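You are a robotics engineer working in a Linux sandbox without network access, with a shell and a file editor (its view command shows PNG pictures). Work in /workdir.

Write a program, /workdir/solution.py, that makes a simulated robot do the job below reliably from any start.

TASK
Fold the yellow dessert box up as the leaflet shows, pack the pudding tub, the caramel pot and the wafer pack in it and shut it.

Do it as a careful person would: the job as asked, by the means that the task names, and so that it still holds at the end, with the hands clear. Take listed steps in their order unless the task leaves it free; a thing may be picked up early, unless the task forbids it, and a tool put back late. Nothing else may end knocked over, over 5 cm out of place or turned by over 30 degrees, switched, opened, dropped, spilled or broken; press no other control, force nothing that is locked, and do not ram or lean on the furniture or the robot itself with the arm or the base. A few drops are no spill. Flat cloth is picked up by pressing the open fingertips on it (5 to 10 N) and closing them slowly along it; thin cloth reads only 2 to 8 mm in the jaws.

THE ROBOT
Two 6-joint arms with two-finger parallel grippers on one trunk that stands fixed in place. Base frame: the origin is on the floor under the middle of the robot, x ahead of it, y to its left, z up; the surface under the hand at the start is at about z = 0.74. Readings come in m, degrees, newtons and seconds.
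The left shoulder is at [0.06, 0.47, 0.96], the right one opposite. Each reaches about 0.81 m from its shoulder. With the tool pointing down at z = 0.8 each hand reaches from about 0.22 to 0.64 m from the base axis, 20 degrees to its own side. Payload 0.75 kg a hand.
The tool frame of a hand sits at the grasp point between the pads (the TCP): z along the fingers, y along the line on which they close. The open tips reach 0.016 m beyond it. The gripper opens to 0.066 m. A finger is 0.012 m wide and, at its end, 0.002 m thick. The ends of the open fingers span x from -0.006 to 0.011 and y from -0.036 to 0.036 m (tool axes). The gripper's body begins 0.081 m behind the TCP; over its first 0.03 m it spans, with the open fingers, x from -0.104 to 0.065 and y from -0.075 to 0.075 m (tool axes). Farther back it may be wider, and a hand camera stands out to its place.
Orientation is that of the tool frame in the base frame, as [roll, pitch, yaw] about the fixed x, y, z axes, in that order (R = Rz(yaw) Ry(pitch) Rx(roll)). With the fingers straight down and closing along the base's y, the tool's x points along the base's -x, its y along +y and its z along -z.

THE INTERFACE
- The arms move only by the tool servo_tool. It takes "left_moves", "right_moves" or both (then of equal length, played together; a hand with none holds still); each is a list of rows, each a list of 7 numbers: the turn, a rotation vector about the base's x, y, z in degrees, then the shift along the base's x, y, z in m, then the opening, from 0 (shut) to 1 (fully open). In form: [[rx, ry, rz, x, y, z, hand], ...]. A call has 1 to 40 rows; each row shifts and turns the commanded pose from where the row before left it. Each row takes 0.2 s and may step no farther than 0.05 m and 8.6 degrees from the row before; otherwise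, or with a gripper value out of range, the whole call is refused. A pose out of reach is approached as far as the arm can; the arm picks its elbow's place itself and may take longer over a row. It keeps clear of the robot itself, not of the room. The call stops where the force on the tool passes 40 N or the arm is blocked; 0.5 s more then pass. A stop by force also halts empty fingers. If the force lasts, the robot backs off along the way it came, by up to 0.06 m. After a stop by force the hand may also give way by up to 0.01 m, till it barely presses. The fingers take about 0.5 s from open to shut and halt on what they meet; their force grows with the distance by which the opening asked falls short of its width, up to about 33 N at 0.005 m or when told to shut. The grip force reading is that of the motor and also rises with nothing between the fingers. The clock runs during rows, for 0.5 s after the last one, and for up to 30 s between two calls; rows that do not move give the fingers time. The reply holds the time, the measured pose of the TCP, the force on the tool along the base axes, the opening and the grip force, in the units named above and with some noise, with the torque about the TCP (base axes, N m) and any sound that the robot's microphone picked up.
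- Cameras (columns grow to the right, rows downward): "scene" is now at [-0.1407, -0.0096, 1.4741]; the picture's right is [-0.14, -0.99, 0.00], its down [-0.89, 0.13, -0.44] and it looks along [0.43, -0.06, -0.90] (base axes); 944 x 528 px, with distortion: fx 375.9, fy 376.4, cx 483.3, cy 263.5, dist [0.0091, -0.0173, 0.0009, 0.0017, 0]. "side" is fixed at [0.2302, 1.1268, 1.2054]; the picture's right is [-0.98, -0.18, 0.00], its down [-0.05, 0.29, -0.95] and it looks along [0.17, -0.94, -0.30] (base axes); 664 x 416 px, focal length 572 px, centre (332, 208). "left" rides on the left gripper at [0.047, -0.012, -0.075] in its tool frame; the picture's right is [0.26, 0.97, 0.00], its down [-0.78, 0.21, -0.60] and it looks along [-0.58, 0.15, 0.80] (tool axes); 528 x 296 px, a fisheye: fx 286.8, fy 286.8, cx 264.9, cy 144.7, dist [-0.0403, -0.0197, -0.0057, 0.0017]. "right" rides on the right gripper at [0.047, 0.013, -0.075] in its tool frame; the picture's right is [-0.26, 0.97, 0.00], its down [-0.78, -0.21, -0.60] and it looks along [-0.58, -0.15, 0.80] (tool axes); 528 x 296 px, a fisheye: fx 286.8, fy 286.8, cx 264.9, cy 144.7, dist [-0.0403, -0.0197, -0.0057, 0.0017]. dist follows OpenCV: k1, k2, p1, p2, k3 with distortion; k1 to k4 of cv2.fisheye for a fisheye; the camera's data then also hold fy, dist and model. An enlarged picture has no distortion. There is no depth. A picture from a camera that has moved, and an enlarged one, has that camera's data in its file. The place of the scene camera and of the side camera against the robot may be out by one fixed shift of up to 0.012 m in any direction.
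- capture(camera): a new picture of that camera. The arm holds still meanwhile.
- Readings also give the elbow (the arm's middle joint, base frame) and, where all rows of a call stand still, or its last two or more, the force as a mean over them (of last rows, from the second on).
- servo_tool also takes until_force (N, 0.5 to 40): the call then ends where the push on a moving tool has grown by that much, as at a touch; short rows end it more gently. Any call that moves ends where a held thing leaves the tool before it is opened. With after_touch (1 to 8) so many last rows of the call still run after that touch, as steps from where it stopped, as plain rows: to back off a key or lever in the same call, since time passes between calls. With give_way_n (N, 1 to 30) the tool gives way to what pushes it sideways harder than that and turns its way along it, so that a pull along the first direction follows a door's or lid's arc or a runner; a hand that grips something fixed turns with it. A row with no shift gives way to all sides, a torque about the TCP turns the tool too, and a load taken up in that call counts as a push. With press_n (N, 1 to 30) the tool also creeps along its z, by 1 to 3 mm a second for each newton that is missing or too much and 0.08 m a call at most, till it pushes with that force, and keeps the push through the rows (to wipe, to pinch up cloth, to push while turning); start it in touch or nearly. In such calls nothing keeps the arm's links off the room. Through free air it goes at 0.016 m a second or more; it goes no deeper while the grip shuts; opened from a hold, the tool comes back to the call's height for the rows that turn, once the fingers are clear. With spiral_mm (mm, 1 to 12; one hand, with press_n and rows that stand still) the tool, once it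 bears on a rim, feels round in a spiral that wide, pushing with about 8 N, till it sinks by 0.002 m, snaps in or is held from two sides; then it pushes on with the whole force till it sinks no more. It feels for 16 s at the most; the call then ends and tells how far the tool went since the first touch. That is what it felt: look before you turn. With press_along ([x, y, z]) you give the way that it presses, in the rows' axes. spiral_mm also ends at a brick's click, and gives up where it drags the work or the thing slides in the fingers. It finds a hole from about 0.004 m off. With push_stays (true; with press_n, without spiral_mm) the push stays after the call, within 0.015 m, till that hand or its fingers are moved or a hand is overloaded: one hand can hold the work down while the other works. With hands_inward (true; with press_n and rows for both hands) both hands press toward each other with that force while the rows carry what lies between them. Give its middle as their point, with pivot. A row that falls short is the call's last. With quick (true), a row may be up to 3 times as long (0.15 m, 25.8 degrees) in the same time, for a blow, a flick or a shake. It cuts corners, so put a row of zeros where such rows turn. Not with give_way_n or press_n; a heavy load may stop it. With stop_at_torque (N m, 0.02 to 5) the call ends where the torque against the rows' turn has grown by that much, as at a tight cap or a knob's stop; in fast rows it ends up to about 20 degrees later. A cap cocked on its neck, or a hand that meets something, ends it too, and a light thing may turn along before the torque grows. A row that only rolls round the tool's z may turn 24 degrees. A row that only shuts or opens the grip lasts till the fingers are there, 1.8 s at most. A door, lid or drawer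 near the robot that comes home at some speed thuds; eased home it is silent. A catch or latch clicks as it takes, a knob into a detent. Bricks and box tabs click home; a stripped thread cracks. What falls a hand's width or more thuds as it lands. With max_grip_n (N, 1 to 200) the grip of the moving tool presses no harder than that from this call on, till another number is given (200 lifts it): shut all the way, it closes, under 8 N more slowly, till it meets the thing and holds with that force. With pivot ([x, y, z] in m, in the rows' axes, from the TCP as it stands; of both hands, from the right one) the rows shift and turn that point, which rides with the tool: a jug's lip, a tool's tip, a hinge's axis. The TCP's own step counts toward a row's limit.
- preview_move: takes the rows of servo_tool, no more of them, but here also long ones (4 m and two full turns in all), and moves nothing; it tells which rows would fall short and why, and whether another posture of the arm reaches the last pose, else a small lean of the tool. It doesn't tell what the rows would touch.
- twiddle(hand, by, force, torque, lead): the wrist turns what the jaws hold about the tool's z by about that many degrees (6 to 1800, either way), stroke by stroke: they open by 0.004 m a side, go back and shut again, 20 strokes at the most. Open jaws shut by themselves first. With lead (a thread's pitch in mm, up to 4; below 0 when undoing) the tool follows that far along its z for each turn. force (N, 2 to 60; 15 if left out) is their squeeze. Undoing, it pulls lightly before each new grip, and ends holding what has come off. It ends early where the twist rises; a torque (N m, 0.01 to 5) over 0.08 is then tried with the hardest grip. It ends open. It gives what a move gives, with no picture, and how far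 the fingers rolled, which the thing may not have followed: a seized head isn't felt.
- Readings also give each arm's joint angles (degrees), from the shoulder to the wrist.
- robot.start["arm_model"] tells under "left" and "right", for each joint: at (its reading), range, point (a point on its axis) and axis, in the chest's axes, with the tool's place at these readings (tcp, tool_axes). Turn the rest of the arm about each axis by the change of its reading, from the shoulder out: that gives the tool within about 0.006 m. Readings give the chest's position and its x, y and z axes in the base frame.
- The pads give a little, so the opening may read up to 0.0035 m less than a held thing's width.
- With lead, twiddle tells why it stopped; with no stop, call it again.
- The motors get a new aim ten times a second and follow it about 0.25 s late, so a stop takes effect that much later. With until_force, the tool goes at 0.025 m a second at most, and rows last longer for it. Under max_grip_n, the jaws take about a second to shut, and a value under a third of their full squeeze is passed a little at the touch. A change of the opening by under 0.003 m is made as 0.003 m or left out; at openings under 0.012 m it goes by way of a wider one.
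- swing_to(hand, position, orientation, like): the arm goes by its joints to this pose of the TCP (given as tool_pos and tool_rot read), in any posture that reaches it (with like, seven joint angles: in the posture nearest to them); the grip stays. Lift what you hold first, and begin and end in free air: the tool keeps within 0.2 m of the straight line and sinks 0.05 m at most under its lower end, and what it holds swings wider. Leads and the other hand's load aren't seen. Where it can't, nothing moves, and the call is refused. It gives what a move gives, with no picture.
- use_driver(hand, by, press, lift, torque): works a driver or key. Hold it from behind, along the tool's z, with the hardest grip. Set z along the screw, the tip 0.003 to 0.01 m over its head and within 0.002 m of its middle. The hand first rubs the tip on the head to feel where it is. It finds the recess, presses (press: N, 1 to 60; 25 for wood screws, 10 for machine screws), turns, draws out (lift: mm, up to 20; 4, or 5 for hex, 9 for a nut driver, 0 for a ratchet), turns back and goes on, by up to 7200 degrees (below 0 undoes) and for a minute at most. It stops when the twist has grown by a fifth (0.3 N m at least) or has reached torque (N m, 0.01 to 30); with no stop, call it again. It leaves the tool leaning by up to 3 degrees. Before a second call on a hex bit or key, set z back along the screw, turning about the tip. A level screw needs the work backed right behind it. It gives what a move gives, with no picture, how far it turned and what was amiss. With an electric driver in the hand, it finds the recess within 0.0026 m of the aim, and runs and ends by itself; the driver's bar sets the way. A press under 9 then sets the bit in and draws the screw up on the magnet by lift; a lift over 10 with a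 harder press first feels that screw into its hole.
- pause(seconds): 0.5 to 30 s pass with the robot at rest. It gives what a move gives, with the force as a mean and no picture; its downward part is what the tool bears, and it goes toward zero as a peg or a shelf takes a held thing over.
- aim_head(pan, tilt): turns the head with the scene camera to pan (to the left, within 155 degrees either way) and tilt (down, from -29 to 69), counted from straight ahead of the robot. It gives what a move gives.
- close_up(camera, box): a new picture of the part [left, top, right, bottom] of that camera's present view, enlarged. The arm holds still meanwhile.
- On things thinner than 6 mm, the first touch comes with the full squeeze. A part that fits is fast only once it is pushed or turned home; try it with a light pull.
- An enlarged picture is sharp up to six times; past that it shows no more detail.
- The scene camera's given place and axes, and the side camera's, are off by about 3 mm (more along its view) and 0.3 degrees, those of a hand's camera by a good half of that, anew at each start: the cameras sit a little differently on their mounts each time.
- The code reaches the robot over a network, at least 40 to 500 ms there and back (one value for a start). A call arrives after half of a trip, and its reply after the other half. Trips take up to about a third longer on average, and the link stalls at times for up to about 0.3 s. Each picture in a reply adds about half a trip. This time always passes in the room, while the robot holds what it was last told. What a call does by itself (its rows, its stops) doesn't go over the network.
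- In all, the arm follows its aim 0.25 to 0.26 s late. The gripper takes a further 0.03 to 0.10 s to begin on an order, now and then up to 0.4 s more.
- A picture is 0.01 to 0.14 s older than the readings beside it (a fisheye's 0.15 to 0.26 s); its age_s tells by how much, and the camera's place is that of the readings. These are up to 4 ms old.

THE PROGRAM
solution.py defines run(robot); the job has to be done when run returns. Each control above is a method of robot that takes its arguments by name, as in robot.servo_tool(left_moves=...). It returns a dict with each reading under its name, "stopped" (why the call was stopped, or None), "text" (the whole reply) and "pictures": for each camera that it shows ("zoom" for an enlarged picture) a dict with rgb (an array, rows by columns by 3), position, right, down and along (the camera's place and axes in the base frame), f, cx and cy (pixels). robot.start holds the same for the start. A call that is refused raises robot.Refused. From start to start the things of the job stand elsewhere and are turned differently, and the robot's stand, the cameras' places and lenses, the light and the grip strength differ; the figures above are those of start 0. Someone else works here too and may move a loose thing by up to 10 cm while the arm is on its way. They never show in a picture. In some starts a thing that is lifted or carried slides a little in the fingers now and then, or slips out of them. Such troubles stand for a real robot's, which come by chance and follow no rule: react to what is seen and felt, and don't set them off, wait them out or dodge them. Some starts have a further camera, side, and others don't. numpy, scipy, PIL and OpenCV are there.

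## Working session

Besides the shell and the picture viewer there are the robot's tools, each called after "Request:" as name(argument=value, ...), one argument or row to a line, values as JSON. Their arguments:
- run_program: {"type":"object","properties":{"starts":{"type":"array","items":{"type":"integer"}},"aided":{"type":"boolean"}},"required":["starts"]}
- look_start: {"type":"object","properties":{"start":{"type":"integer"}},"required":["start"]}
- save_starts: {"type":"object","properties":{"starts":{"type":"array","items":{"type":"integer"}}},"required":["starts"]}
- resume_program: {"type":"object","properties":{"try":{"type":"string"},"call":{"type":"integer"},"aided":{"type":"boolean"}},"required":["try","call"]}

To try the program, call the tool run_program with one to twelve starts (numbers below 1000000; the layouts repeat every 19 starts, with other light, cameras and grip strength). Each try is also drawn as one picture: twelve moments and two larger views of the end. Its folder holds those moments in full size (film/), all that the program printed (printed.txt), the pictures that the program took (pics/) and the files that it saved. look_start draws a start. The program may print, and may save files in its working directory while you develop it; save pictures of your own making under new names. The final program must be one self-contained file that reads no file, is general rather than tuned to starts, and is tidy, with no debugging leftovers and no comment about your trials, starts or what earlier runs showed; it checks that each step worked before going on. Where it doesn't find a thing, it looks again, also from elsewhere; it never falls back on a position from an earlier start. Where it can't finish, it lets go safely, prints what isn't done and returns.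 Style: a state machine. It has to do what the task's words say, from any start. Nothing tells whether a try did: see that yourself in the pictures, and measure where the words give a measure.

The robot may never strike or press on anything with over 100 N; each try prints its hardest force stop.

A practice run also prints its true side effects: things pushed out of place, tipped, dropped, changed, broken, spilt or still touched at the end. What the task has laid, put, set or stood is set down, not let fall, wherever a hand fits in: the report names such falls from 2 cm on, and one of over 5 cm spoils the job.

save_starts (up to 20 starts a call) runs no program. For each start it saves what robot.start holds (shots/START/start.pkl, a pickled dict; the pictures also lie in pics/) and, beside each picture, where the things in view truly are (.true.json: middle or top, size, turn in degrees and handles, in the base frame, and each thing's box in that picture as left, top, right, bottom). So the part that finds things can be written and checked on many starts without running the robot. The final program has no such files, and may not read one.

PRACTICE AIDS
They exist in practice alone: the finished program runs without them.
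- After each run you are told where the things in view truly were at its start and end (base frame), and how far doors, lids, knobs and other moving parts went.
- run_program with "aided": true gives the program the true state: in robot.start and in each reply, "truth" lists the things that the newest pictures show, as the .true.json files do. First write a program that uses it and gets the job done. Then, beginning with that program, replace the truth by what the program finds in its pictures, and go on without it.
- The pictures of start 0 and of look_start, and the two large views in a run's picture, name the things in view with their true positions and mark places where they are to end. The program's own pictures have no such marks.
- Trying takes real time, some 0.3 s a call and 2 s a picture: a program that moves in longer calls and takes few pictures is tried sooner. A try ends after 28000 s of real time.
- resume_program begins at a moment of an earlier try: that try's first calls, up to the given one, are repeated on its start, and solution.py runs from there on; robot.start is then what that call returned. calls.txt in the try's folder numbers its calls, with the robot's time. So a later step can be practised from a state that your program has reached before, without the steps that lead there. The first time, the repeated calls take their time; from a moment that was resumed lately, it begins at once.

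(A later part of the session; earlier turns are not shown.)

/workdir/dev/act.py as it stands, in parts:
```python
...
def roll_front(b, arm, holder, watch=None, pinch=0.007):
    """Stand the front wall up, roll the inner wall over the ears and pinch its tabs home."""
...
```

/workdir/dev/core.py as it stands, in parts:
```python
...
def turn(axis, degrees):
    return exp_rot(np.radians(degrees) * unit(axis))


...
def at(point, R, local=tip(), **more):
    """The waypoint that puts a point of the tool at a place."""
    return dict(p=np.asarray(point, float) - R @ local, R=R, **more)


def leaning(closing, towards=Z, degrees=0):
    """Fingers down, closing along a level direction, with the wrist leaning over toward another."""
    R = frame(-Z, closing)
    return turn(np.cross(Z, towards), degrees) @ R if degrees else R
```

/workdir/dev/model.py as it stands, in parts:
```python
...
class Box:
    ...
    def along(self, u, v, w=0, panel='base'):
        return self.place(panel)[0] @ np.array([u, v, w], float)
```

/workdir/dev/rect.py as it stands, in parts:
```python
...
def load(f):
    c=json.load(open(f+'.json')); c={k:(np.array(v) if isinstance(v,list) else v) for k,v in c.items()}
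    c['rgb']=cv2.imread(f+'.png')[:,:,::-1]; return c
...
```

```bash
cd /workdir/dev; cat act.py e18.py dbg.py go.sh
```

```text
def hold(b, arm, u, v, lean=28, towards=None, closing=None, force=20, gap=0.0, panel='base'):
    """Press the blank on the board."""
    box = b.box
    P = box.at(u, v, 3)
    side = 1 if arm is b.left else -1
    towards = box.along(*towards) if towards else unit((arm.chain.points[0] - P) * [1, 1, 0])
    R = leaning(box.along(*(closing or (-side, 0))), towards, lean)
    b.go(arm, at(P + 0.015 * Z, R, gap=gap))
    b.settle(arm, within=0.003)
    b.move(arm, at(P, R, step=0.008), dict(force=-force * Z))


def release(b, arm):
    b.move(arm, dict(force=0 * Z, rows=2), dict(p=arm.p + 0.03 * Z))


def park(b, arm):
    side = 1 if arm is b.left else -1
    b.go(arm, dict(p=np.array([0.38, side * 0.3, 0.9]), R=leaning(-side * X)))


def drag(b, x, y):
    arm, box = b.right, b.box
    way = np.array([x - box.x, y - box.y, 0])
    P, R = box.at(0, -10, 3), leaning(box.along(1, 0), box.along(0, -1), 15)
    b.go(arm, at(P + 0.015 * Z, R, gap=0.06))
    b.settle(arm, within=0.003)
    pull = 2.0 * unit(way) - 6 * Z
    b.move(arm, at(P, R, step=0.008), dict(force=-6 * Z), dict(force=pull),
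           at(P + way, turn(Z, -box.yaw) @ R, step=0.012), wait=2)
    release(b, arm)
    b.box = Box(x, y, 0, box.bends)


def hook_pose(arm, out, place, tilt, lean, gap=FULL_GAP):
    """Tool axes, and the lowest corner of the outer pad, for hooking an edge that faces out."""
    across = np.cross(Z, out)
    across *= np.sign(across @ (arm.chain.points[0] - place))
    R = turn(np.cross(Z, out), tilt) @ leaning(np.cross(Z, across), across, lean)
    if abs(arm.chain.posture(place, R)[0][5]) > np.radians(171):
        R = R @ turn(Z, 180)
    return R, tip(np.sign(R[:, 1] @ out), gap) + [0.004 * np.sign(-R[2, 0]) * min(lean / 10, 1), 0, 0]


def scoop(b, arm, panel, edge, top, tilt=12, lean=10, push=3.0, moment=0.1, pace=8, under=0.012, watch=None, back=False, reach=None, gap=FULL_GAP):
    """Hook a panel's edge and swing it up about its crease; the edge is a point in the world."""
    box = b.box
    parent, crease, out, _ = PANELS[panel]
    out = box.along(*out)
    C = box.at(*crease, 1.5)
    axis = np.cross(out, Z)
    C = C + axis * ((edge - C) @ axis)
    length, start = np.linalg.norm(edge - C), np.degrees(np.arctan2((edge - C)[2], (edge - C) @ out))
    if start > 90:
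        out, start = -out, 180 - start
    R, local = hook_pose(arm, out, edge, tilt, lean, gap)
    floor = BOARD_TOP - under
    E = np.r_[edge[:2], max(edge[2] - 0.012, floor)]
    depth = edge[2] - E[2]
    b.go(arm, at(edge + 0.012 * out + 0.012 * Z, R, local, gap=gap))
    b.settle(arm, within=0.0015)
    way = [at(E + 0.008 * out, R, local, step=0.008, force=-2 * Z), at(E, R, local, force=-Z - push * out, rows=3), dict(rows=1)]
    arc = []
    for t in np.linspace(start, top, int((top - start) / pace) + 2)[1:]:
        c, s = np.cos(np.radians(t)), np.sin(np.radians(t))
        radial, normal = c * out + s * Z, c * Z - s * out
        r = length - np.interp(t, [60, 90], [0, length - (reach or length - 0.012)])
        force = -np.interp(t, [0, 30, 60], [push, push, 0]) * radial + moment / r * min((t - start) / 15, 1) * normal
        arc.append(at(C + r * radial - np.interp(t, [60, 90], [depth, 0]) * Z - np.interp(t, [60, 90], [0, 0.0015]) * normal, R, local, force=force, rows=1))
    b.move(arm, *way, *arc, wait=2)
    if watch: watch()
    if back:
        b.move(arm, *arc[-2::-1], at(E, R, local, force=-out), at(E + 0.012 * out, R, local, force=0 * Z), dict(p=E - R @ local + 0.015 * out + 0.04 * Z))
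    else:
        b.move(arm, dict(p=arm.p + 0.012 * out + (0.03 * Z if top > 90 else 0), force=0 * Z, rows=3), dict(p=arm.p + 0.045 * Z + 0.03 * out))
    b.box.bends[panel] = 0.6 * (top - 15)


def fold_ear(b, arm, ear, lean=10, pinch=0.022, watch=None):
    """Sweep an ear round with the inner finger, and pinch it against its side to set the crease."""
    box, s, out = b.box, ear[1], PANELS[ear][2][1]
    R = leaning(box.along(-out, 0), box.along(0, out), lean)
    inner = -np.sign(R[:, 1] @ box.along(s, 0))

    def finger(u, v, gap, height=20, **more):
        return at(box.at(s * u, out * v, height), R, tip(inner, gap), gap=gap, **more)

    far = 108 if out > 0 else 104
    b.go(arm, finger(128, far, 0.05, 60))
    push = box.along(-s, 0), box.along(0, -out)
    b.move(arm, finger(128, far, 0.05), dict(rows=1), finger(100, far, 0.05, force=push[0]), finger(80, far - 5, 0.05),
           finger(66, 86, 0.05, force=0.7 * (push[0] + push[1])), finger(59, 63, 0.05, force=push[1]), step=0.01)
    if watch: watch()
    b.move(arm, finger(60, 38, 0.044), finger(96 - pinch * 1000, 33, pinch, force=0 * Z, rows=4), step=0.01, wait=2)
    if watch: watch()
    b.move(arm, finger(60, 36, 0.05, 30, rows=3), finger(60, 45, 0.05, 80, rows=3))
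    b.box.bends[ear] = 80


def grip_side(b, arm):
    """Take the near side by its faces, and stand it nearly upright."""
    box = b.box
    R = turn(box.along(0, 1), -8) @ leaning(box.along(1, 0), box.along(0, -1), 20)
    b.go(arm, at(box.at(-102, -5, 65), R, gap=0.05))
    b.move(arm, at(box.at(-99, -5, 20), R, step=0.015), at(box.at(-94, -5, 20), R, gap=0, rows=4), wait=2)


def roll_front(b, arm, holder, watch=None, pinch=0.007):
    """Stand the front wall up, roll the inner wall over the ears and pinch its tabs home."""
    box = b.box

    def finger(v, height, gap, fv=0, fz=0, lean=0, up=0, **more):
        R = leaning(box.along(0, 1), box.along(0, 1), lean)
        local = tip(-1, gap / 1000) - np.array([0, 0.4 * up + 2 * (up > 0), up]) / 1000
        return at(box.at(-10, v, height), R, local, gap=gap / 1000, force=box.along(0, fv, fz), **more)

    b.go(arm, finger(184, 25, 0, lean=28))
    held = holder.p
    b.move(holder, dict(p=held + box.along(0.003, 0, 0.032), step=0.008))
    b.move(arm, finger(180, 1, 0, fz=-2, lean=28, step=0.008), finger(168, 12, 0, -1.5, -1, lean=28, up=12, rows=4), wait=1)
    if watch: watch()
    b.move(holder, dict(p=held, step=0.006), dict(force=-15 * Z))
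    if watch: watch()
    way = []
    for t in np.linspace(7, 90, 15)[1:]:
        c, s = np.cos(np.radians(t)), np.sin(np.radians(t))
        push = np.interp(t, [30, 70], [2.2, 0])
        way.append(finger(66.6 + 101 * c + 1.5 * s, 101 * s, np.interp(t, [45, 90], [0, 60]), -push * c - s, c - push * s,
                          np.interp(t, [40, 90], [28, 12]), 12, rows=1))
    b.move(arm, *way)
    if watch: watch()
    way = []
    for t, gap, lean in zip(np.radians([20, 35, 50, 65, 80, 95]), (66, 66, 66, 62, 56, 51), (10, 8, 6, 4, 2, 0)):
        way.append(finger(62 - 40 * np.sin(t) + 3 * np.cos(t), 50 + 40 * np.cos(t) + 3 * np.sin(t), gap, -2.5 * np.cos(t), -2.5 * np.sin(t), lean, rows=2))
    b.move(arm, *way[:3])
    if watch: watch()
    b.move(arm, *way[3:])
    if watch: watch()
    b.move(arm, finger(25, 36, 46, 0, -2.5, rows=2), finger(31, 24, 39, 0, -2, rows=2), finger(40, 17, 29, 0, -1, rows=2))
    if watch: watch()
    b.move(arm, finger(63.3 - pinch * 500, 15, pinch * 1000, rows=5), wait=3)
    if watch: watch()
    b.move(arm, finger(48, 15, 30, rows=3), finger(48, 70, 30))
    b.box.bends.update({'front': 90, 'rim': 90, 'inner': 90, ('side', NEAR): 90, ('side', FAR): 90, ('front ear', NEAR): 90, ('front ear', FAR): 90})
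def run(robot):
    b=Dev.resume(robot,'028_start3',86); A=b.right; H=b.left
    w=lambda:b.see('top',H,only='Sn Sf FEn FEf F T I',half=0.15)
    b.stage('grip'); park(b,H); release(b,A); grip_side(b,A); b.see('',A,only='Sn')
    b.stage('roll'); roll_front(b,H,A,watch=w); w()
    b.move(A,dict(force=0*Z),dict(gap=0.04,rows=3),dict(p=A.p+0.06*Z)); w()
    b.stage('')
import pickle, copy, os
from scipy.spatial import cKDTree
np.set_printoptions(precision=4, suppress=True, linewidth=200)
OFF={0:([-0.18,-0.3,0.32,1.16,-0.77,0.81],[-0.97,-0.28,0.17,2.24,0.86,-0.39]),6:([.78,.4,-.97,-2.85,2.09,-2.71],[.75,0,-.18,-3.42,.51,2.05]),3:([.75,-.07,.26,-2.03,-.59,1.47],[.76,.26,-.2,-1.47,-.08,1.27])}
WHERE={0:(.397,-.026),3:(.445,-.038),6:(.497,-.063)}
DRY=bool(os.environ.get('DRYRUN'))
def truth(r): return {t['name'].replace('yellow dessert box ',''):t for t in r.get('truth',[])}
SH={'right side':'Sn','left side':'Sf','right front ear':'FEn','left front ear':'FEf','right back ear':'BEn','left back ear':'BEf','front wall':'F','wall top':'T','inner wall':'I','back wall':'B','lid':'L','lid flap':'Fl','right lid wing':'Wn','left lid wing':'Wf'}
PN={'Sn':('side',-1),'Sf':('side',1),'FEn':('front ear',-1),'FEf':('front ear',1),'BEn':('back ear',-1),'BEf':('back ear',1),'F':'front','T':'rim','I':'inner','B':'back','L':'lid','Fl':'flap','Wn':('wing',-1),'Wf':('wing',1)}
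def _grid(x,y,z,h=0.006):
    g=np.stack(np.meshgrid(*[np.linspace(a,b,int((b-a)/h)+2) for a,b in(x,y,z)],indexing='ij'),-1); m=np.ones(g.shape[:3],bool); m[1:-1,1:-1,1:-1]=0; return g[m]
BODY=np.vstack([_grid(*b) for b in(((-.03,.035),(-.075,.075),(-.102,-.081)),((-.03,.03),(-.03,.03),(-.24,-.1)),((-.104,-.03),(-.024,.024),(-.15,-.095)),((.035,.065),(-.03,.03),(-.1,-.066)))])
def fingers(gap,d0=0):
    P=[]
    for d in np.arange(d0,0.097,0.005):
        w=0.0055+min(d*.27,.014); t=0.002+min(d*.4,.025)
        for x in np.linspace(-w,w,5):
            for y in(0,t/2,t): P+=[(0.0025+x,s*(gap/2+y),0.016-d) for s in(1,-1)]
    return np.array(P)
def cloud(arm,q,gap,d0=0):
    p,R,pts,_=arm.chain.links(q); fa=[]
    for a,b in((pts[2],pts[4]),):
        d=unit(b-a); e=unit(np.cross(d,Z)); f=np.cross(d,e)
        fa+=[a+(b-a)*t+0.032*(np.cos(k)*e+np.sin(k)*f) for t in np.linspace(0,1.08,30) for k in np.arange(12)*np.pi/6]
    return np.vstack([BODY@R.T+p,fa]),fingers(gap,d0)@R.T+p
_PC={}
def boxcloud(box):
    out=[];nm=[]
    for k,(_,_,_,poly) in PANELS.items():
        if k not in _PC:
            poly=np.array(poly,np.float32); g=_grid(*zip(poly.min(0),poly.max(0)),(0,0.1),4); g=g[g[:,2]==0]; _PC[k]=np.array([p for p in g if cv2.pointPolygonTest(poly,(float(p[0]),float(p[1])),True)>=-.5])/1000
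        R,t=box.place(k); out.append(_PC[k]@R.T+t); nm+=[k]*len(_PC[k])
    return np.vstack(out),nm
class Dev(Rig):
    def __init__(s,robot):
        super().__init__(robot); s.n=0; s.T={}; s.box=Box(0,0,0); s.tag=''; s.worst={}
        s.note(robot.start); s.board=(s.box.x,s.box.y)
        for k,w in WHERE.items():
            if np.hypot(w[0]-s.box.x,w[1]-s.box.y)<0.002:
                for a,o in zip((s.left,s.right),OFF[k]): a.offset=np.radians(o); a.restart(a.chain.home+a.offset)
    def note(s,r):
        T=truth(r); s.T.update(T); s.seen=T
        s.box.bends.update({PN[SH[k]]:t['now'] for k,t in T.items() if 'now' in t})
        if 'yellow dessert box' in T:
            b=T['yellow dessert box']; s.box=Box(*b['centre'][:2],(b['yaw']%360)-180,s.box.bends)
    def move(s,arm,*way,**k):
        r=super().move(arm,*way,**k)
        if DRY: s.check(arm)
        return r
    def check(s,arm):
        o=s.left if arm is s.right else s.right; O=cKDTree(np.vstack(cloud(o,o.q,o.gap))); bc,nm=boxcloud(s.box); BC=cKDTree(bc)
        for q,p,R,f,g in arm.path:
            body,fi=cloud(arm,q,g,0.04); al=np.vstack([body,fi,fingers(g)@R.T+p]); d,i=BC.query(np.vstack([body,fi]),distance_upper_bound=0.05); j=d.argmin()
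            vals={'hand':O.query(al,distance_upper_bound=0.05)[0].min(),'board':body[:,2].min()-BOARD_TOP-0.015,'deck':np.maximum(al[:,0]-0.19,al[:,2]-0.833).min(),
                  'reach':0.60-np.linalg.norm(p-0.216*R[:,2]-arm.chain.points[1]),'lim':np.degrees(np.minimum(q-arm.chain.limits[:,0],arm.chain.limits[:,1]-q)[[0,1,3,4,5]].min())/1000,'wrist':np.degrees(q[4])/1000-0.015}
            for k in('pudding tub','caramel pot','wafer pack'):
                if k in s.T and k!=getattr(s,'held',''): e=al-s.T[k]['centre']; vals[k[:5]]=np.maximum(np.hypot(e[:,0],e[:,1])-{'p':.027,'c':.02,'w':.04}[k[0]],e[:,2]-0.017).min()
            if d[j]<1: vals[str(nm[i[j]])]=d[j]
            for k,v in vals.items():
                key=(s.tag,arm.name[0],k); s.worst[key]=min(s.worst.get(key,(1,)),(v,'@%d,%d,%d/%d'%(*((p-s.box.at(0,0))*1000),np.degrees(q[5]))))
    def stage(s,tag):
        if DRY:
            w=[f'{a}:{k}={v[0]*1000:.0f}{v[1]}' for (t,a,k),v in s.worst.items() if t==s.tag and v[0]<(0.012 if k in('hand','deck','reach') else 0.005)]
            if w: print('HIT',s.tag,' '.join(w))
            s.worst={}
        s.tag=tag
    def call(s,tool,**k):
        r=super().call(tool,**k); s.n+=1
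        if r.get('pictures'): s.note(r)
        if 'text' in r:
            for l in r['text'].split('\n'):
                if any(w in l for w in('click','thud','crack','sound','heard')): print('  ~',s.n,l[:160])
        d={k:v for k,v in s.__dict__.items() if k not in('robot','pictures','reading','left','right','box')}; d['box']=s.box.__dict__
        with open('snap.pkl','ab') as f: pickle.dump((s.n,d,{a.name:{k:(v.__dict__ if k=='chain' else v) for k,v in a.__dict__.items() if k!='path'} for a in(s.left,s.right)},{k:dict(c,rgb=np.zeros(c['rgb'].shape[:2]+(0,))) for k,c in s.pictures.items()},{k:v for k,v in s.reading.items() if k!='pictures'}),f)
        return r
    @classmethod
    def resume(cls,robot,run,n):
        s=cls.__new__(cls); s.robot=robot
        with open(f'/workdir/runs/{run}/snap.pkl','rb') as f:
            while True:
                m,d,A,s.pictures,s.reading=pickle.load(f)
                if m==n: break
        s.__dict__.update(d); s.box=Box(**d['box'])
        for h,d in A.items():
            a=Arm.__new__(Arm); a.__dict__.update(d); a.chain=Chain.__new__(Chain); a.chain.__dict__.update(d['chain']); setattr(s,h,a)
        return s
    def zoom(s,cam,P,half):
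        c=s.pictures[cam]; Q=np.asarray(P)-c['position']; d=Q@c['along']; u=np.array([c['cx']+c['f']*(Q@c['right'])/d,c['cy']+c['f']*(Q@c['down'])/d]); H,W=c['rgb'].shape[:2]; k=c['f']*half/d
        return s.call('close_up',camera=cam,box=[float(u[0]-k),float(u[1]-k*H/W),float(u[0]+k),float(u[1]+k*H/W)])
    def see(s,tag='',arm=None,cam='side',P=None,half=0.19,only=None):
        if cam not in s.pictures: cam='scene'
        s.zoom(cam,s.box.at(0,0,30) if P is None else P,half); b=s.seen.get('yellow dessert box')
        t=f'[{s.n}] {s.tag} {tag} '+(f"box {b['centre'][0]:.3f} {b['centre'][1]:.3f} y{s.box.yaw:.0f} t{b['tilt']} " if b else '')+' '.join(f'{SH[k]}={t["now"]:.0f}' for k,t in sorted(s.seen.items()) if 'now' in t and abs(t['now'])>0.9 and (only is None or SH[k] in only.split()))
        if arm is not None: t+=' | '+s.err(arm)
        print(t)
    def where(s,arm,lo,E,out):
        p,R=s.pose(arm); d=p+R@lo-E; return f'({d@out*1000:.1f},{d@np.cross(Z,out)*1000:.1f},{d[2]*1000:.1f})'
    def err(s,arm):
        p,R=s.pose(arm); r=s.reading
        return 'e%s r%s F%s g%.1f/%.0f'%(np.round((p-arm.p)*1000).astype(int),np.round(np.degrees(log_rot(R@arm.R.T))).astype(int),np.round(r[arm.name+'_contact_force']).astype(int),1000*s.gap(arm),r[arm.name+'_grip_force'])
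#!/bin/bash
# go.sh "starts" files... : build + dry run, show only trouble
s=$1; shift; cd /workdir/dev; ./mk.sh core.py model.py dbg.py "$@"; for k in $s; do echo "-- $k"; DRYRUN=1 python fake.py $k $RES 2>&1 | grep -E 'MISS|FAKE|Error|line |HIT' | head -${N:-14}; done
```

```bash
cd /workdir/dev; cat fake.py mk.sh mont.py last.sh e15.py e17.py; cat vis0.py; ls ../runs | tail -20; ls ../runs/028_start3 ../runs/028_start3/pics | head -60
```

```text
"""dry run: python fake.py START [run n]"""
import sys,os,pickle,json,runpy,numpy as np
from scipy.spatial.transform import Rotation as Rot
st=int(sys.argv[1]); os.makedirs('/tmp/fake',exist_ok=True); os.chdir('/tmp/fake')
if os.path.exists('snap.pkl'): os.remove('snap.pkl')
M=runpy.run_path('/workdir/solution.py')
class Refused(Exception): pass
class Fake:
    Refused=Refused
    def __init__(s):
        s.start=pickle.load(open(f'/workdir/shots/{st}/start.pkl','rb')); T={}
        for c in('scene','side','left','right'):
            T.update({t['name']:t for t in json.load(open(f'/workdir/shots/{st}/pics/000_{c}.true.json'))['things']})
        s.start['truth']=list(T.values()); s.r=dict(s.start); s.ch={h:M['Chain'](s.start,h) for h in('left','right')}
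        s.q={h:c.home.copy() for h,c in s.ch.items()}; s.cmd={h:c.pose(c.home+c.give(c.home,np.zeros(3))) for h,c in s.ch.items()}; s.t=0
        if len(sys.argv)>2:
            b=M['Dev'].resume(None,sys.argv[2],int(sys.argv[3]))
            for a in(b.left,b.right): s.q[a.name]=a.q-a.offset; s.cmd[a.name]=a.told
            s.start['truth']=list(b.T.values()); s.r['truth']=s.start['truth']
    def put(s,h):
        c=s.ch[h]; s.q[h],e=c.solve(*s.cmd[h],s.q[h]); q=s.q[h]-c.give(s.q[h],np.zeros(3)); p,R=c.pose(q)
        s.r.update({h+'_tool_pos':p.tolist(),h+'_tool_rot':Rot.from_matrix(R).as_euler('xyz',degrees=True).tolist(),h+'_joint angles':np.insert(np.degrees(q),2,0).tolist()}); return e
    def rep(s,**k): return dict(s.r,**dict(dict(pictures={},text='',stopped=None),**k))
    def swing_to(s,hand,position,orientation,like):
        s.q[hand]=np.radians(np.delete(like,2)); s.cmd[hand]=(np.array(position),Rot.from_euler('xyz',orientation,degrees=True).as_matrix()); s.put(hand); return s.rep()
    def servo_tool(s,**k):
        for h in('left','right'):
            for r in k.get(h+'_moves',[]):
                m=3 if k.get('quick') else 1; assert np.linalg.norm(r[:3])<8.6*m and np.linalg.norm(r[3:6])<0.05*m and 0<=r[6]<=1,r
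                p,R=s.cmd[h]; s.cmd[h]=(p+r[3:6],Rot.from_rotvec(r[:3],degrees=True).as_matrix()@R); e=s.put(h); s.r[h+'_opening']=r[6]*.066
                if e>0.002: print('FAKE: reach',h,round(e,4),np.round(np.degrees(s.q[h])))
        return s.rep()
    def close_up(s,camera,box): return dict(pictures={'zoom':s.start['pictures']['scene']},text='',stopped=None)
    def capture(s,camera): return dict(pictures={camera:s.start['pictures'][camera]},text='',stopped=None)
    def pause(s,seconds): return s.rep()
    def aim_head(s,pan,tilt): return s.rep()
M['run'](Fake())
#!/bin/bash
cat "$@" > /workdir/solution.py
import sys,glob
from PIL import Image, ImageDraw
# usage: mont.py cols width files...
cols=int(sys.argv[1]); w=int(sys.argv[2]); fs=sys.argv[3:]
ims=[Image.open(f).convert('RGB') for f in fs]
h=max(int(i.size[1]*w/i.size[0]) for i in ims)
W=Image.new('RGB',(cols*w,h*((len(ims)+cols-1)//cols)))
for k,(im,f) in enumerate(zip(ims,fs)):
    im=im.resize((w,int(im.size[1]*w/im.size[0])),Image.LANCZOS)
    ImageDraw.Draw(im).text((3,3),f.split('/')[-1][:-4],fill=(255,0,0))
    W.paste(im,((k%cols)*w,(k//cols)*h))
W.save('/tmp/m.png')
#!/bin/bash
# last.sh cols width pattern [run] : montage of the last run's pictures
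d=${4:-$(ls -d /workdir/runs/* | tail -1)}
python3 /workdir/dev/mont.py $1 $2 $(ls $d/pics/*.png | grep -v '/000_' | grep -E "$3")
def run(robot):
    b=Dev(robot); A=b.right; H=b.left
    b.stage('drag'); drag(b,b.box.x-0.038,-0.09); b.see()
    b.stage('pin'); hold(b,A,118,-133,lean=0,closing=(0,1),gap=0.064)
    b.stage('book'); scoop(b,H,('side',1),b.box.on(('side',-1),-139.7,30),36,lean=20,moment=0.25,pace=4,back=True,watch=lambda:b.see('top',H))
    b.see('down'); release(b,A); b.see('free'); park(b,A)
    b.stage('hold'); hold(b,H,-20,40)
    # friction lifts at the lid end
    b.stage('lid')
    for k in range(3):
        scoop(b,A,'back',b.box.on('flap',0,-277.4),9,tilt=(10,0,20)[k],lean=0,under=0,moment=0.12,pace=2,back=True,watch=lambda:b.see('top',A,only='B L Fl'))
    for s in NEAR,FAR:
        b.stage(f'side{s}'); scoop(b,A,('side',s),b.box.on(('side',s),s*139.7,-38),130,lean=10 if s<0 else 18,under=0.01 if s<0 else 0,watch=lambda:b.see('top',A,only='Sn Sf'))
    b.see('rest')
    b.stage('')
def run(robot):
    b=Dev.resume(robot,'024_start3',49); A=b.right; H=b.left
    for s in FAR,NEAR:
        b.stage(f'bear{s}'); fold_ear(b,A,('back ear',s),lean=15,watch=lambda:b.see('top',A,cam='scene',half=.25,only='Sn Sf BEn BEf')); b.see('rest',only='Sn Sf BEn BEf')
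    b.stage('swap'); release(b,H); park(b,H); drag(b,0.405,-0.04); b.see(only=''); hold(b,A,0,-38,lean=26,towards=(0,-1))
    for s in FAR,NEAR:
        b.stage(f'fear{s}'); fold_ear(b,H,('front ear',s),lean=28 if s>0 else 15,watch=lambda:b.see('top',H,only='Sn Sf FEn FEf')); b.see('rest')
    b.stage('')
class Camera:
    """One picture with its lens and pose."""
    def __init__(self, pic):
        self.rgb = np.asarray(pic['rgb'])
        self.p = np.array(pic['position'], float)
        self.R = Rot.from_matrix(np.array([pic['right'], pic['down'], pic['along']], float).T).as_matrix()
        self.f = np.array([pic['f'], pic.get('fy', pic['f'])], float)
        self.c = np.array([pic['cx'], pic['cy']], float) - 0.5
        self.k = np.array(pic['dist'], float) if pic.get('dist') is not None else None
        self.fisheye = pic.get('model') == 'fisheye'
        self.size = np.array(self.rgb.shape[1::-1])

    def image(self, Q):
        """Pixels of points that are given in the camera's axes."""
        if self.fisheye:
            r = np.hypot(Q[:, 0], Q[:, 1]) + 1e-12
            t = np.minimum(np.arctan2(r, Q[:, 2]), 1.3)
            xy = Q[:, :2] * (t * (1 + np.polyval(np.r_[self.k[::-1], 0], t * t)) / r)[:, None]
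        else:
            xy = Q[:, :2] / np.maximum(Q[:, 2:], 1e-3)
            if self.k is not None:
                k1, k2, p1, p2, k3 = self.k
                x, y = xy.T
                s = np.minimum(x * x + y * y, 2.5)
                g = 1 + s * (k1 + s * (k2 + s * k3))
                xy = np.c_[x * g + 2 * p1 * x * y + p2 * (s + 2 * x * x), y * g + p1 * (s + 2 * y * y) + 2 * p2 * x * y]
        return xy * self.f + self.c

    def project(self, P):
        return self.image((np.atleast_2d(P) - self.p) @ self.R)

    def sees(self, px, margin=2):
        return ((px >= margin) & (px <= self.size - 1 - margin)).all(-1)

def sample(img, px):
    px = np.asarray(px, np.float32)
    flat = px.reshape(-1, 2); n=len(flat)
    pad = np.resize(flat, (-(-n // 1000) * 1000, 2)).reshape(-1, 1000, 2)
    out = cv2.remap(img, pad, None, cv2.INTER_LINEAR, borderMode=cv2.BORDER_REPLICATE)
    return out.reshape((-1,) + img.shape[2:])[:n].reshape(px.shape[:-1] + img.shape[2:])
HALF=[(32,168),(35,171),(67,171),(70,168),(86,168),(89,116),(94,116),(94,68),None,(95.3,65),(95.3,123),(128,123),(137.7,103.5),(137.7,64.5),(139.7,64.5),(139.7,-63.5),(137.7,-64.5),(137.7,-98.5),(128,-118),(95.3,-118),None,(87.5,-121.7),(93.3,-122.8),(99.8,-126.7),(110.7,-137.4),(118.7,-149.3),(126.6,-164.4),(126.6,-215.5),(87.5,-231.8),(87.5,-238),(82,-239),(70,-277)]
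def outline(step=5):
    segs=[((-32,168),(32,168)),((70,-277),(-70,-277))]
    for a,b in zip(HALF,HALF[1:]):
        if a and b and a not in[(94,116),(95.3,65)]: segs+=[(a,b),((-b[0],b[1]),(-a[0],a[1]))]
    P=[];N=[];I=[]
    for k,(a,b) in enumerate(segs):
        a,b=np.array(a,float),np.array(b,float); L=np.linalg.norm(b-a)
        if L<8: continue
        n=int(L/step); t=(b-a)/L
        for i in range(n): P.append(a+t*(2+(L-4)*(i+.5)/n)); N.append([-t[1],t[0]]); I.append(k)
    return np.array(P)/1000,np.array(N),np.array(I),segs
def yellow(rgb):
    f=rgb.astype(np.float32); return np.minimum(f[...,0],1.3*f[...,1])-f[...,2]
def edges(cam,Y,P,N,reach):
    px=cam.project(P); T=np.cross([0,0,1],N); t=cam.project(P+0.001*T)-px; n=np.c_[t[:,1],-t[:,0]]; n/=np.linalg.norm(n,axis=1)[:,None]+1e-12
    n*=np.sign(((cam.project(P+0.001*N)-px)*n).sum(1))[:,None]
    s=np.arange(-reach-3,reach+3.1,0.5); q=px[:,None]+s[None,:,None]*n[:,None]; y=sample(Y,q); br=sample(cam.rgb.astype(np.float32).max(2),q+4*n[:,None])
    d=y[:,2:-10]-y[:,10:-2]; d1=y[:,4:-8]-y[:,8:-4]
    ok=(d>0.55*y[:,2:-10])&(d>30)&(br[:,6:-6]>0.6*y[:,2:-10])&cam.sees(q[:,6:-6],3)
    sc=np.where(ok,d1,0); j=sc.argmax(1); i=np.arange(len(j)); good=(sc[i,j]>0)&(j>0)&(j<sc.shape[1]-1)
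    j=np.clip(j,1,sc.shape[1]-2); a,b,c=d1[i,j-1],d1[i,j],d1[i,j+1]
    off=s[6:-6][j]+0.25*np.clip((a-c)/np.minimum(a-2*b+c,-1e-6),-1,1)
    return good,px+off[:,None]*n,n
def fit_cam(cam,P,N,reaches=(30,20,12,6,4,3,3)):
    from scipy.optimize import least_squares
    Y=yellow(cam.rgb); p0,R0=cam.p.copy(),cam.R.copy(); x=np.zeros(6)
    def put(x): cam.p=p0+x[:3]; cam.R=Rot.from_rotvec(x[3:]).as_matrix()@R0
    for r in reaches:
        g,q,n=edges(cam,Y,P,N,r)
        def res(x):
            put(x); return np.r_[((cam.project(P[g])-q[g])*n[g]).sum(1),x[:3]/0.01*r/6,x[3:]/0.06*r/6]
        o=least_squares(res,x,loss='cauchy',f_scale=max(0.4,r/6),x_scale=[.01]*3+[.05]*3); x=o.x; e=res(x)[:-6]
    return g,q,n,e,np.linalg.inv(o.jac.T@o.jac)
015_start6
016_start0
016_start3
016_start6
017_start0
018_start0
019_start0
020_start0
021_start0
022_start0
023_start0
023_start3
023_start6
024_start3
025_start3
026_start3
027_start3
028_start3
029_start3
030_start3
../runs/028_start3:
calls.txt
film
film.png
pics
printed.txt
snap.pkl
solution.py

../runs/028_start3/pics:
069_zoom.json
069_zoom.png
073_zoom.json
073_zoom.png
075_zoom.json
075_zoom.png
077_zoom.json
077_zoom.png
081_zoom.json
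081_zoom.png
084_zoom.json
084_zoom.png
086_zoom.json
086_zoom.png
094_zoom.json
094_zoom.png
101_zoom.json
101_zoom.png
103_zoom.json
103_zoom.png
105_zoom.json
105_zoom.png
109_zoom.json
109_zoom.png
111_zoom.json
111_zoom.png
113_zoom.json
113_zoom.png
```

View /workdir/start0/pics/000_scene.png

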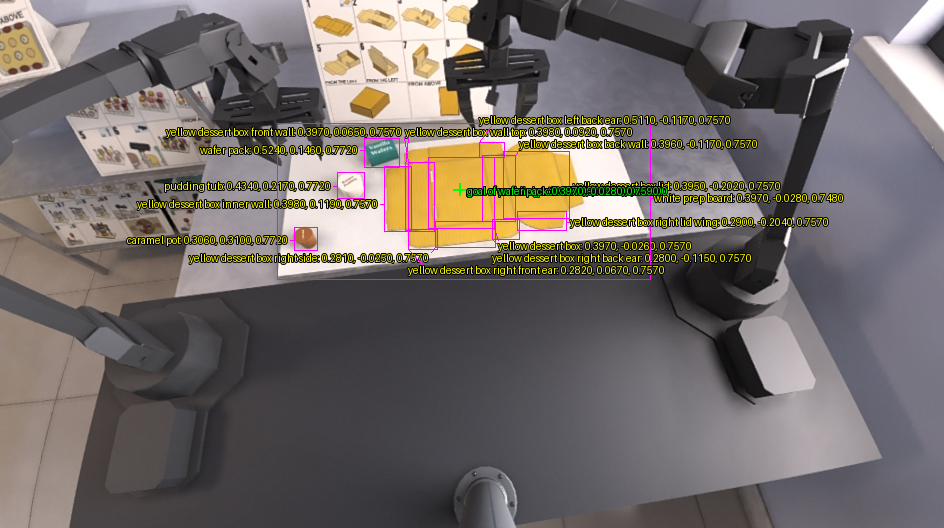

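```bash
cd /workdir/dev; ls ../runs/028_start3/film; python mont.py 2 700 ../runs/028_start3/pics/113_zoom.png ../runs/028_start3/pics/086_zoom.png $(ls ../runs/028_start3/film/* | tail -2); tail -12 ../runs/028_start3/printed.txt; tail -5 ../runs/028_start3/calls.txt | cut -c1-150
```

```text
00_104s.png
01_110s.png
02_110s.png
03_118s.png
04_126s.png
05_134s.png
06_134s.png
07_142s.png
08_151s.png
09_162s.png
10_162s.png
11_167s.png
[54] bear1 top box 0.413 -0.084 y1 t0 BEf=156 Sf=82 Sn=68 | e[ 1 -1 -1] r[ 0  0 -1] F[0 0 2] g20.2/0
[56] bear1 rest box 0.413 -0.084 y1 t0 BEf=84 Sf=70 Sn=67
[59] bear-1 top box 0.413 -0.084 y1 t0 Sf=70 BEn=106 Sn=67 | e[-2  2 -3] r[0 1 0] F[-5 -6  3] g50.2/0
[61] bear-1 top box 0.413 -0.084 y1 t0 Sf=70 BEn=154 Sn=82 | e[-1 -1 -3] r[0 0 0] F[-5 -6  3] g22.1/1
[63] bear-1 rest box 0.413 -0.084 y1 t0 BEf=84 Sf=70 BEn=83 Sn=67
[70] swap  box 0.406 -0.042 y0 t0 
[75] fear1 top box 0.406 -0.043 y0 t0 FEf=105 Sf=69 Sn=67 | e[-1 -3  2] r[-1  0  0] F[-12  11   3] g50.5/0
[77] fear1 top box 0.406 -0.043 y0 t0 FEf=154 Sf=79 Sn=67 | e[3 3 1] r[0 0 0] F[-14  13   2] g21.9/1
[79] fear1 rest box 0.406 -0.043 y0 t0 BEf=84 FEf=81 Sf=67 BEn=83 Sn=67
[82] fear-1 top box 0.406 -0.043 y0 t0 FEf=81 Sf=67 FEn=104 Sn=68 | e[1 0 0] r[-1  0  0] F[-7 11  2] g50.2/0
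[84] fear-1 top box 0.406 -0.043 y0 t0 FEf=81 Sf=67 FEn=156 Sn=86 | e[ 0  1 -1] r[0 0 0] F[-6 10  3] g19.9/1
[86] fear-1 rest box 0.406 -0.043 y0 t0 BEf=84 FEf=81 Sf=67 BEn=83 FEn=83 Sn=66
82 162.4 s close_up
83 165.0 s servo_tool
84 165.1 s close_up
85 167.1 s servo_tool
86 167.1 s close_up
```

View /tmp/m.png

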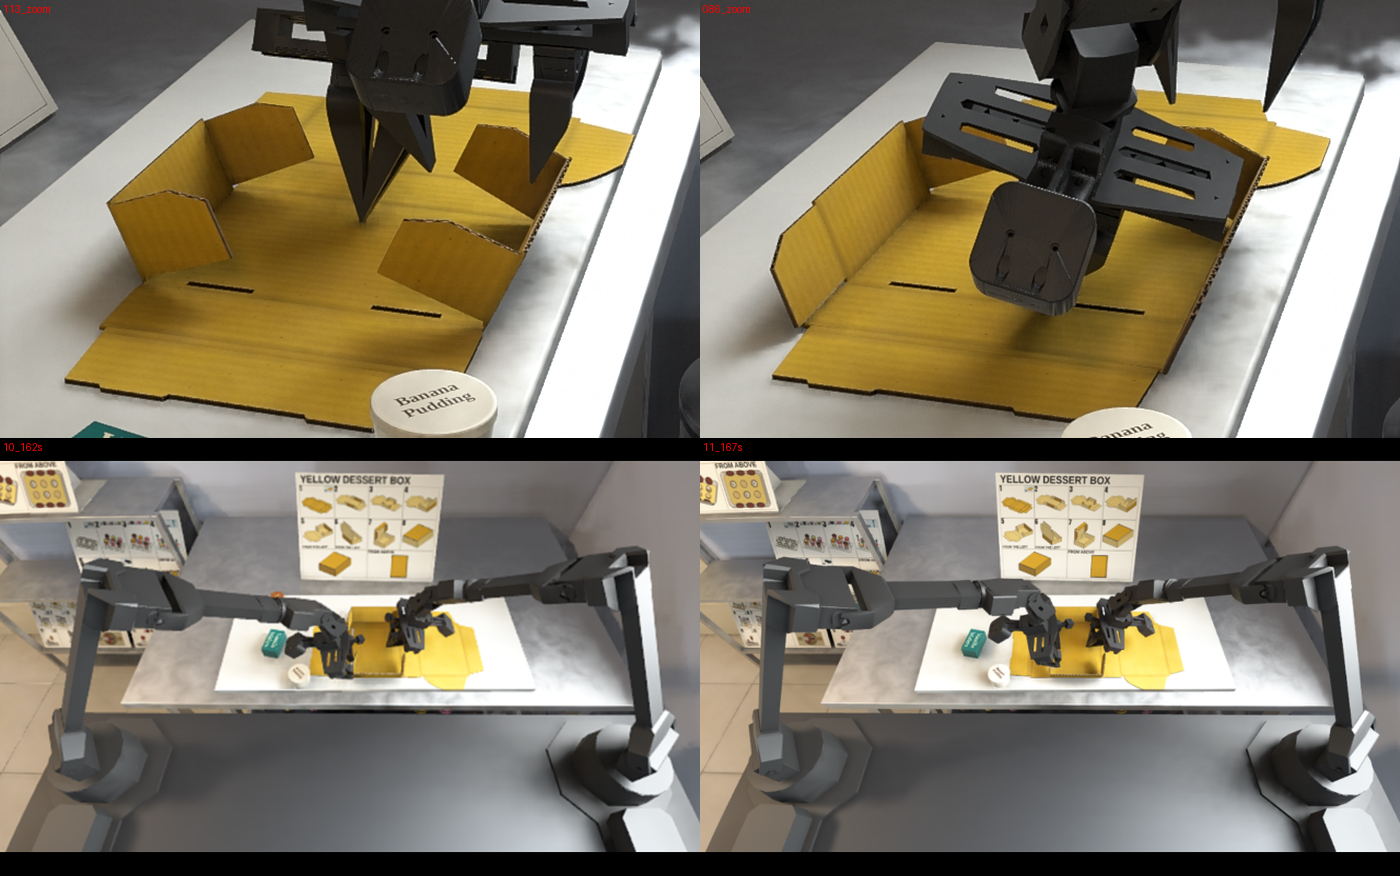

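```bash
cd /workdir/dev; python - <<'E'
s=open('act.py').read()
s=s.replace("R = turn(box.along(0, 1), -8) @ leaning(box.along(1, 0), box.along(0, -1), 20)","R = turn(box.along(0, 1), -8) @ leaning(box.along(1, 0), box.along(0, -1), 25)")
s=s.replace("box.at(-102, -5, 65)","box.at(-102, -20, 65)").replace("box.at(-99, -5, 20)","box.at(-99, -15, 20)").replace("box.at(-94, -5, 20)","box.at(-94, -15, 20)")
s=s.replace("return at(box.at(-10, v, height), R, local, gap=gap / 1000","return at(box.at(U, v, height), R, local, gap=gap / 1000").replace("def roll_front(b, arm, holder, watch=None, pinch=0.007):","def roll_front(b, arm, holder, watch=None, pinch=0.007, U=0):")
open('act.py','w').write(s)
E
RES="028_start3 86" ./go.sh 3 act.py e18.py; python - <<'E'
import pickle
with open('/workdir/runs/028_start3/snap.pkl','rb') as f:
    while True:
        m,d,A,P,r=pickle.load(f)
        if m==86: break
for k in ('pudding tub','caramel pot','wafer pack'): print(k,d['T'][k]['centre'],d['T'][k].get('yaw'))
print(d['box'])
E
```

```text
-- 3
HIT grip r:wrist=2@-100,-24,33/118 r:('side', -1)=3@-98,-24,33/118
HIT roll l:hand=2@2,49,45/52 l:wafer=5@2,184,14/-2 r:wrist=3@-95,-24,33/117 r:('side', -1)=1@-95,-24,33/117
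pudding tub [0.307, 0.147, 0.772] -135.0
caramel pot [0.568, 0.239, 0.772] 138.0
wafer pack [0.409, 0.225, 0.772] 167.0
{'x': 0.406, 'y': -0.043, 'yaw': 0.0, 'bends': {('side', -1): 65.8, ('back ear', -1): 83.1, 'back': 0.0, ('front ear', -1): 82.6, ('wing', -1): 0.0, 'front': 0.0, 'rim': -0.0, 'lid': -0.0, 'inner': -0.0, ('side', 1): 67.1, ('back ear', 1): 83.6, ('front ear', 1): 80.7, ('wing', 1): 7.4, 'flap': 0.7}}
```

```bash
cd /workdir/dev; sed -i 's/pinch=0.007, U=0/pinch=0.007, U=15/; s/box.along(0, -1), 25)/box.along(0, -1), 23)/' act.py; RES="028_start3 86" ./go.sh 3 act.py e18.py
```

```text
-- 3
HIT grip r:wrist=4@-100,-23,33/126 r:('side', -1)=4@-98,-23,33/125
HIT roll l:reach=4@17,47,65/51 l:wafer=5@17,184,14/-1 r:wrist=4@-95,-23,33/125 r:('side', -1)=2@-95,-23,33/125
```

Request:
resume_program(
  try="028_start3",
  call=86,
  aided=true,
)

```text
start 3: the program ran to its end; ended at 204 s after 25 calls; force stops 0; side effects: none; picture: runs/031_start3/film.png
truly, at the start (base frame, m): yellow dessert box middle [0.445, -0.038, 0.757], turned -179.0 degrees; pudding tub middle [0.307, 0.147, 0.772], turned -135.0 degrees; yellow dessert box inside top [0.445, -0.04, 0.759], turned -179.0 degrees; caramel pot middle [0.568, 0.239, 0.772], turned 138.0 degrees; wafer pack middle [0.409, 0.225, 0.772], turned 167.0 degrees; yellow dessert box right side middle [0.329, -0.039, 0.757], turned to 0.0 degrees (shut 90.0, open 0.0); yellow dessert box right back ear middle [0.33, -0.13, 0.757], turned to 0.0 degrees (shut 90.0, open 0.0); yellow dessert box back wall middle [0.446, -0.129, 0.757], turned to -0.0 degrees (shut 90.0, open 0.0); yellow dessert box right front ear middle [0.328, 0.053, 0.757], turned to -0.0 degrees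 (shut 90.0, open 0.0); white prep board middle [0.445, -0.04, 0.748], turned -89.0 degrees; yellow dessert box right lid wing middle [0.342, -0.218, 0.757], turned to 0.0 degrees (shut 90.0, open 0.0); yellow dessert box front wall middle [0.444, 0.053, 0.757], turned to -0.0 degrees (shut 90.0, open 0.0); yellow dessert box wall top middle [0.444, 0.08, 0.757], turned to -0.0 degrees (shut 90.0, open 0.0); yellow dessert box lid middle [0.447, -0.214, 0.757], turned to 0.0 degrees (shut 90.0, open 0.0); yellow dessert box inner wall middle [0.443, 0.107, 0.757], turned to 0.0 degrees (shut 90.0, open 0.0); yellow dessert box left side middle [0.561, -0.037, 0.757], turned to 0.0 degrees (shut 90.0, open 0.0)
truly, at the end (base frame, m): yellow dessert box middle [0.41, -0.046, 0.758], turned 179.0 degrees; pudding tub middle [0.307, 0.147, 0.772], turned -135.0 degrees; yellow dessert box inside top [0.41, -0.047, 0.759], turned 179.0 degrees; caramel pot middle [0.568, 0.239, 0.772], turned 138.0 degrees; wafer pack middle [0.409, 0.225, 0.772], turned 167.0 degrees; yellow dessert box right side middle [0.309, -0.045, 0.78], turned to 67.9 degrees (shut 90.0, open 0.0); yellow dessert box left front ear middle [0.485, 0.022, 0.791], turned to 80.5 degrees (shut 90.0, open 0.0); yellow dessert box right back ear middle [0.334, -0.111, 0.79], turned to 83.1 degrees (shut 90.0, open 0.0); yellow dessert box front wall middle [0.411, 0.045, 0.758], turned to 0.8 degrees (shut 90.0, open 0.0); yellow dessert box wall top middle [0.411, 0.073, 0.758], turned to 0.1 degrees (shut 90.0, open 0.0); yellow dessert box right front ear middle [0.337, 0.022, 0.791], turned to 82.4 degrees (shut 90.0, open 0.0); white prep board middle [0.445, -0.04, 0.748], turned -89.0 degrees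; yellow dessert box inner wall middle [0.411, 0.1, 0.759], turned to 0.0 degrees (shut 90.0, open 0.0); yellow dessert box left side middle [0.511, -0.046, 0.78], turned to 67.1 degrees (shut 90.0, open 0.0); yellow dessert box back wall middle [0.409, -0.136, 0.758], turned to -0.0 degrees (shut 90.0, open 0.0); yellow dessert box left back ear middle [0.485, -0.112, 0.79], turned to 83.5 degrees (shut 90.0, open 0.0)
truly, parts that move: yellow dessert box right side turns from 90 (shut) to 0 (open) degrees: 0 at the start, 0 to 81.2 on the way, 67.9 at the end; yellow dessert box right back ear turns from 90 (shut) to 0 (open) degrees: 0 at the start, 0 to 83.1 on the way, 83.1 at the end; yellow dessert box back wall turns from 90 (shut) to 0 (open) degrees: -0 at the start, -0.6 to -0 on the way, -0 at the end; yellow dessert box right front ear turns from 90 (shut) to 0 (open) degrees: -0 at the start, -0 to 82.6 on the way, 82.4 at the end; yellow dessert box right lid wing turns from 90 (shut) to 0 (open) degrees: 0 at the start, 0 to 0 on the way, 0 at the end; yellow dessert box front wall turns from 90 (shut) to 0 (open) degrees: -0 at the start, -0 to 1.1 on the way, 0.8 at the end; yellow dessert box wall top turns from 90 (shut) to 0 (open) degrees: -0 at the start, -0 to 0.1 on the way, 0.1 at the end; yellow dessert box lid turns from 90 (shut) to 0 (open) degrees: 0 at the start, 0 to 0 on the way, -0 at the end
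[91] grip  box 0.407 -0.044 y0 t0 Sn=81 | e[0 4 1] r[0 0 0] F[-7 -7  4] g2.0/25
[95] roll top box 0.409 -0.047 y0 t9 F=1 FEf=80 FEn=82 Sn=73 | e[6 1 3] r[-1  0  1] F[-5  7  8] g0.0/19
[97] roll top box 0.408 -0.046 y0 t0 F=1 FEf=80 FEn=82 Sn=80 | e[5 0 2] r[-1  0  1] F[-5  6  6] g0.0/19
[99] roll top box 0.408 -0.046 y0 t0 F=1 FEf=80 Sf=67 FEn=82 Sn=80 | e[-3 -4  1] r[-1  0  0] F[-6  7  1] g60.4/0
[101] roll top box 0.408 -0.046 y0 t0 F=1 FEf=80 Sf=67 FEn=82 Sn=80 | e[-5 -6 -1] r[-1  1  0] F[-12  15   1] g66.0/0
[103] roll top box 0.408 -0.046 y0 t0 F=1 FEf=80 Sf=67 FEn=82 Sn=80 | e[ 3  4 -3] r[0 0 0] F[-14  18   1] g51.0/0
[105] roll top box 0.408 -0.046 y0 t0 F=1 FEf=80 Sf=67 FEn=82 Sn=80 | e[-1  1 -5] r[0 1 0] F[ 16 -19  -4] g29.1/0
[107] roll top box 0.408 -0.046 y0 t0 F=1 FEf=80 Sf=67 FEn=82 Sn=80 | e[ 0  0 -3] r[0 1 0] F[ 14 -18  -4] g6.8/0
[109] roll top box 0.408 -0.046 y0 t0 F=1 FEf=80 Sf=67 FEn=82 Sn=80 | e[0 0 0] r[0 1 0] F[ 10 -13  -3] g29.8/0
[111] roll top box 0.410 -0.046 y-1 t0 FEf=80 Sf=67 FEn=82 Sn=68 | e[1 0 1] r[-1  0  0] F[  9 -12  -2] g29.8/0
```

```bash
cd /workdir/dev; ./last.sh 2 700 zoom; ls ../runs/031_start3/pics/*.png; python mont.py 2 700 $(ls ../runs/031_start3/pics/*zoom.png | head -4)
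```

```text
../runs/031_start3/pics/115_zoom.png
../runs/031_start3/pics/120_zoom.png
../runs/031_start3/pics/125_zoom.png
../runs/031_start3/pics/127_zoom.png
../runs/031_start3/pics/130_zoom.png
../runs/031_start3/pics/132_zoom.png
../runs/031_start3/pics/134_zoom.png
../runs/031_start3/pics/136_zoom.png
../runs/031_start3/pics/138_zoom.png
../runs/031_start3/pics/141_zoom.png
../runs/031_start3/pics/143_zoom.png
```

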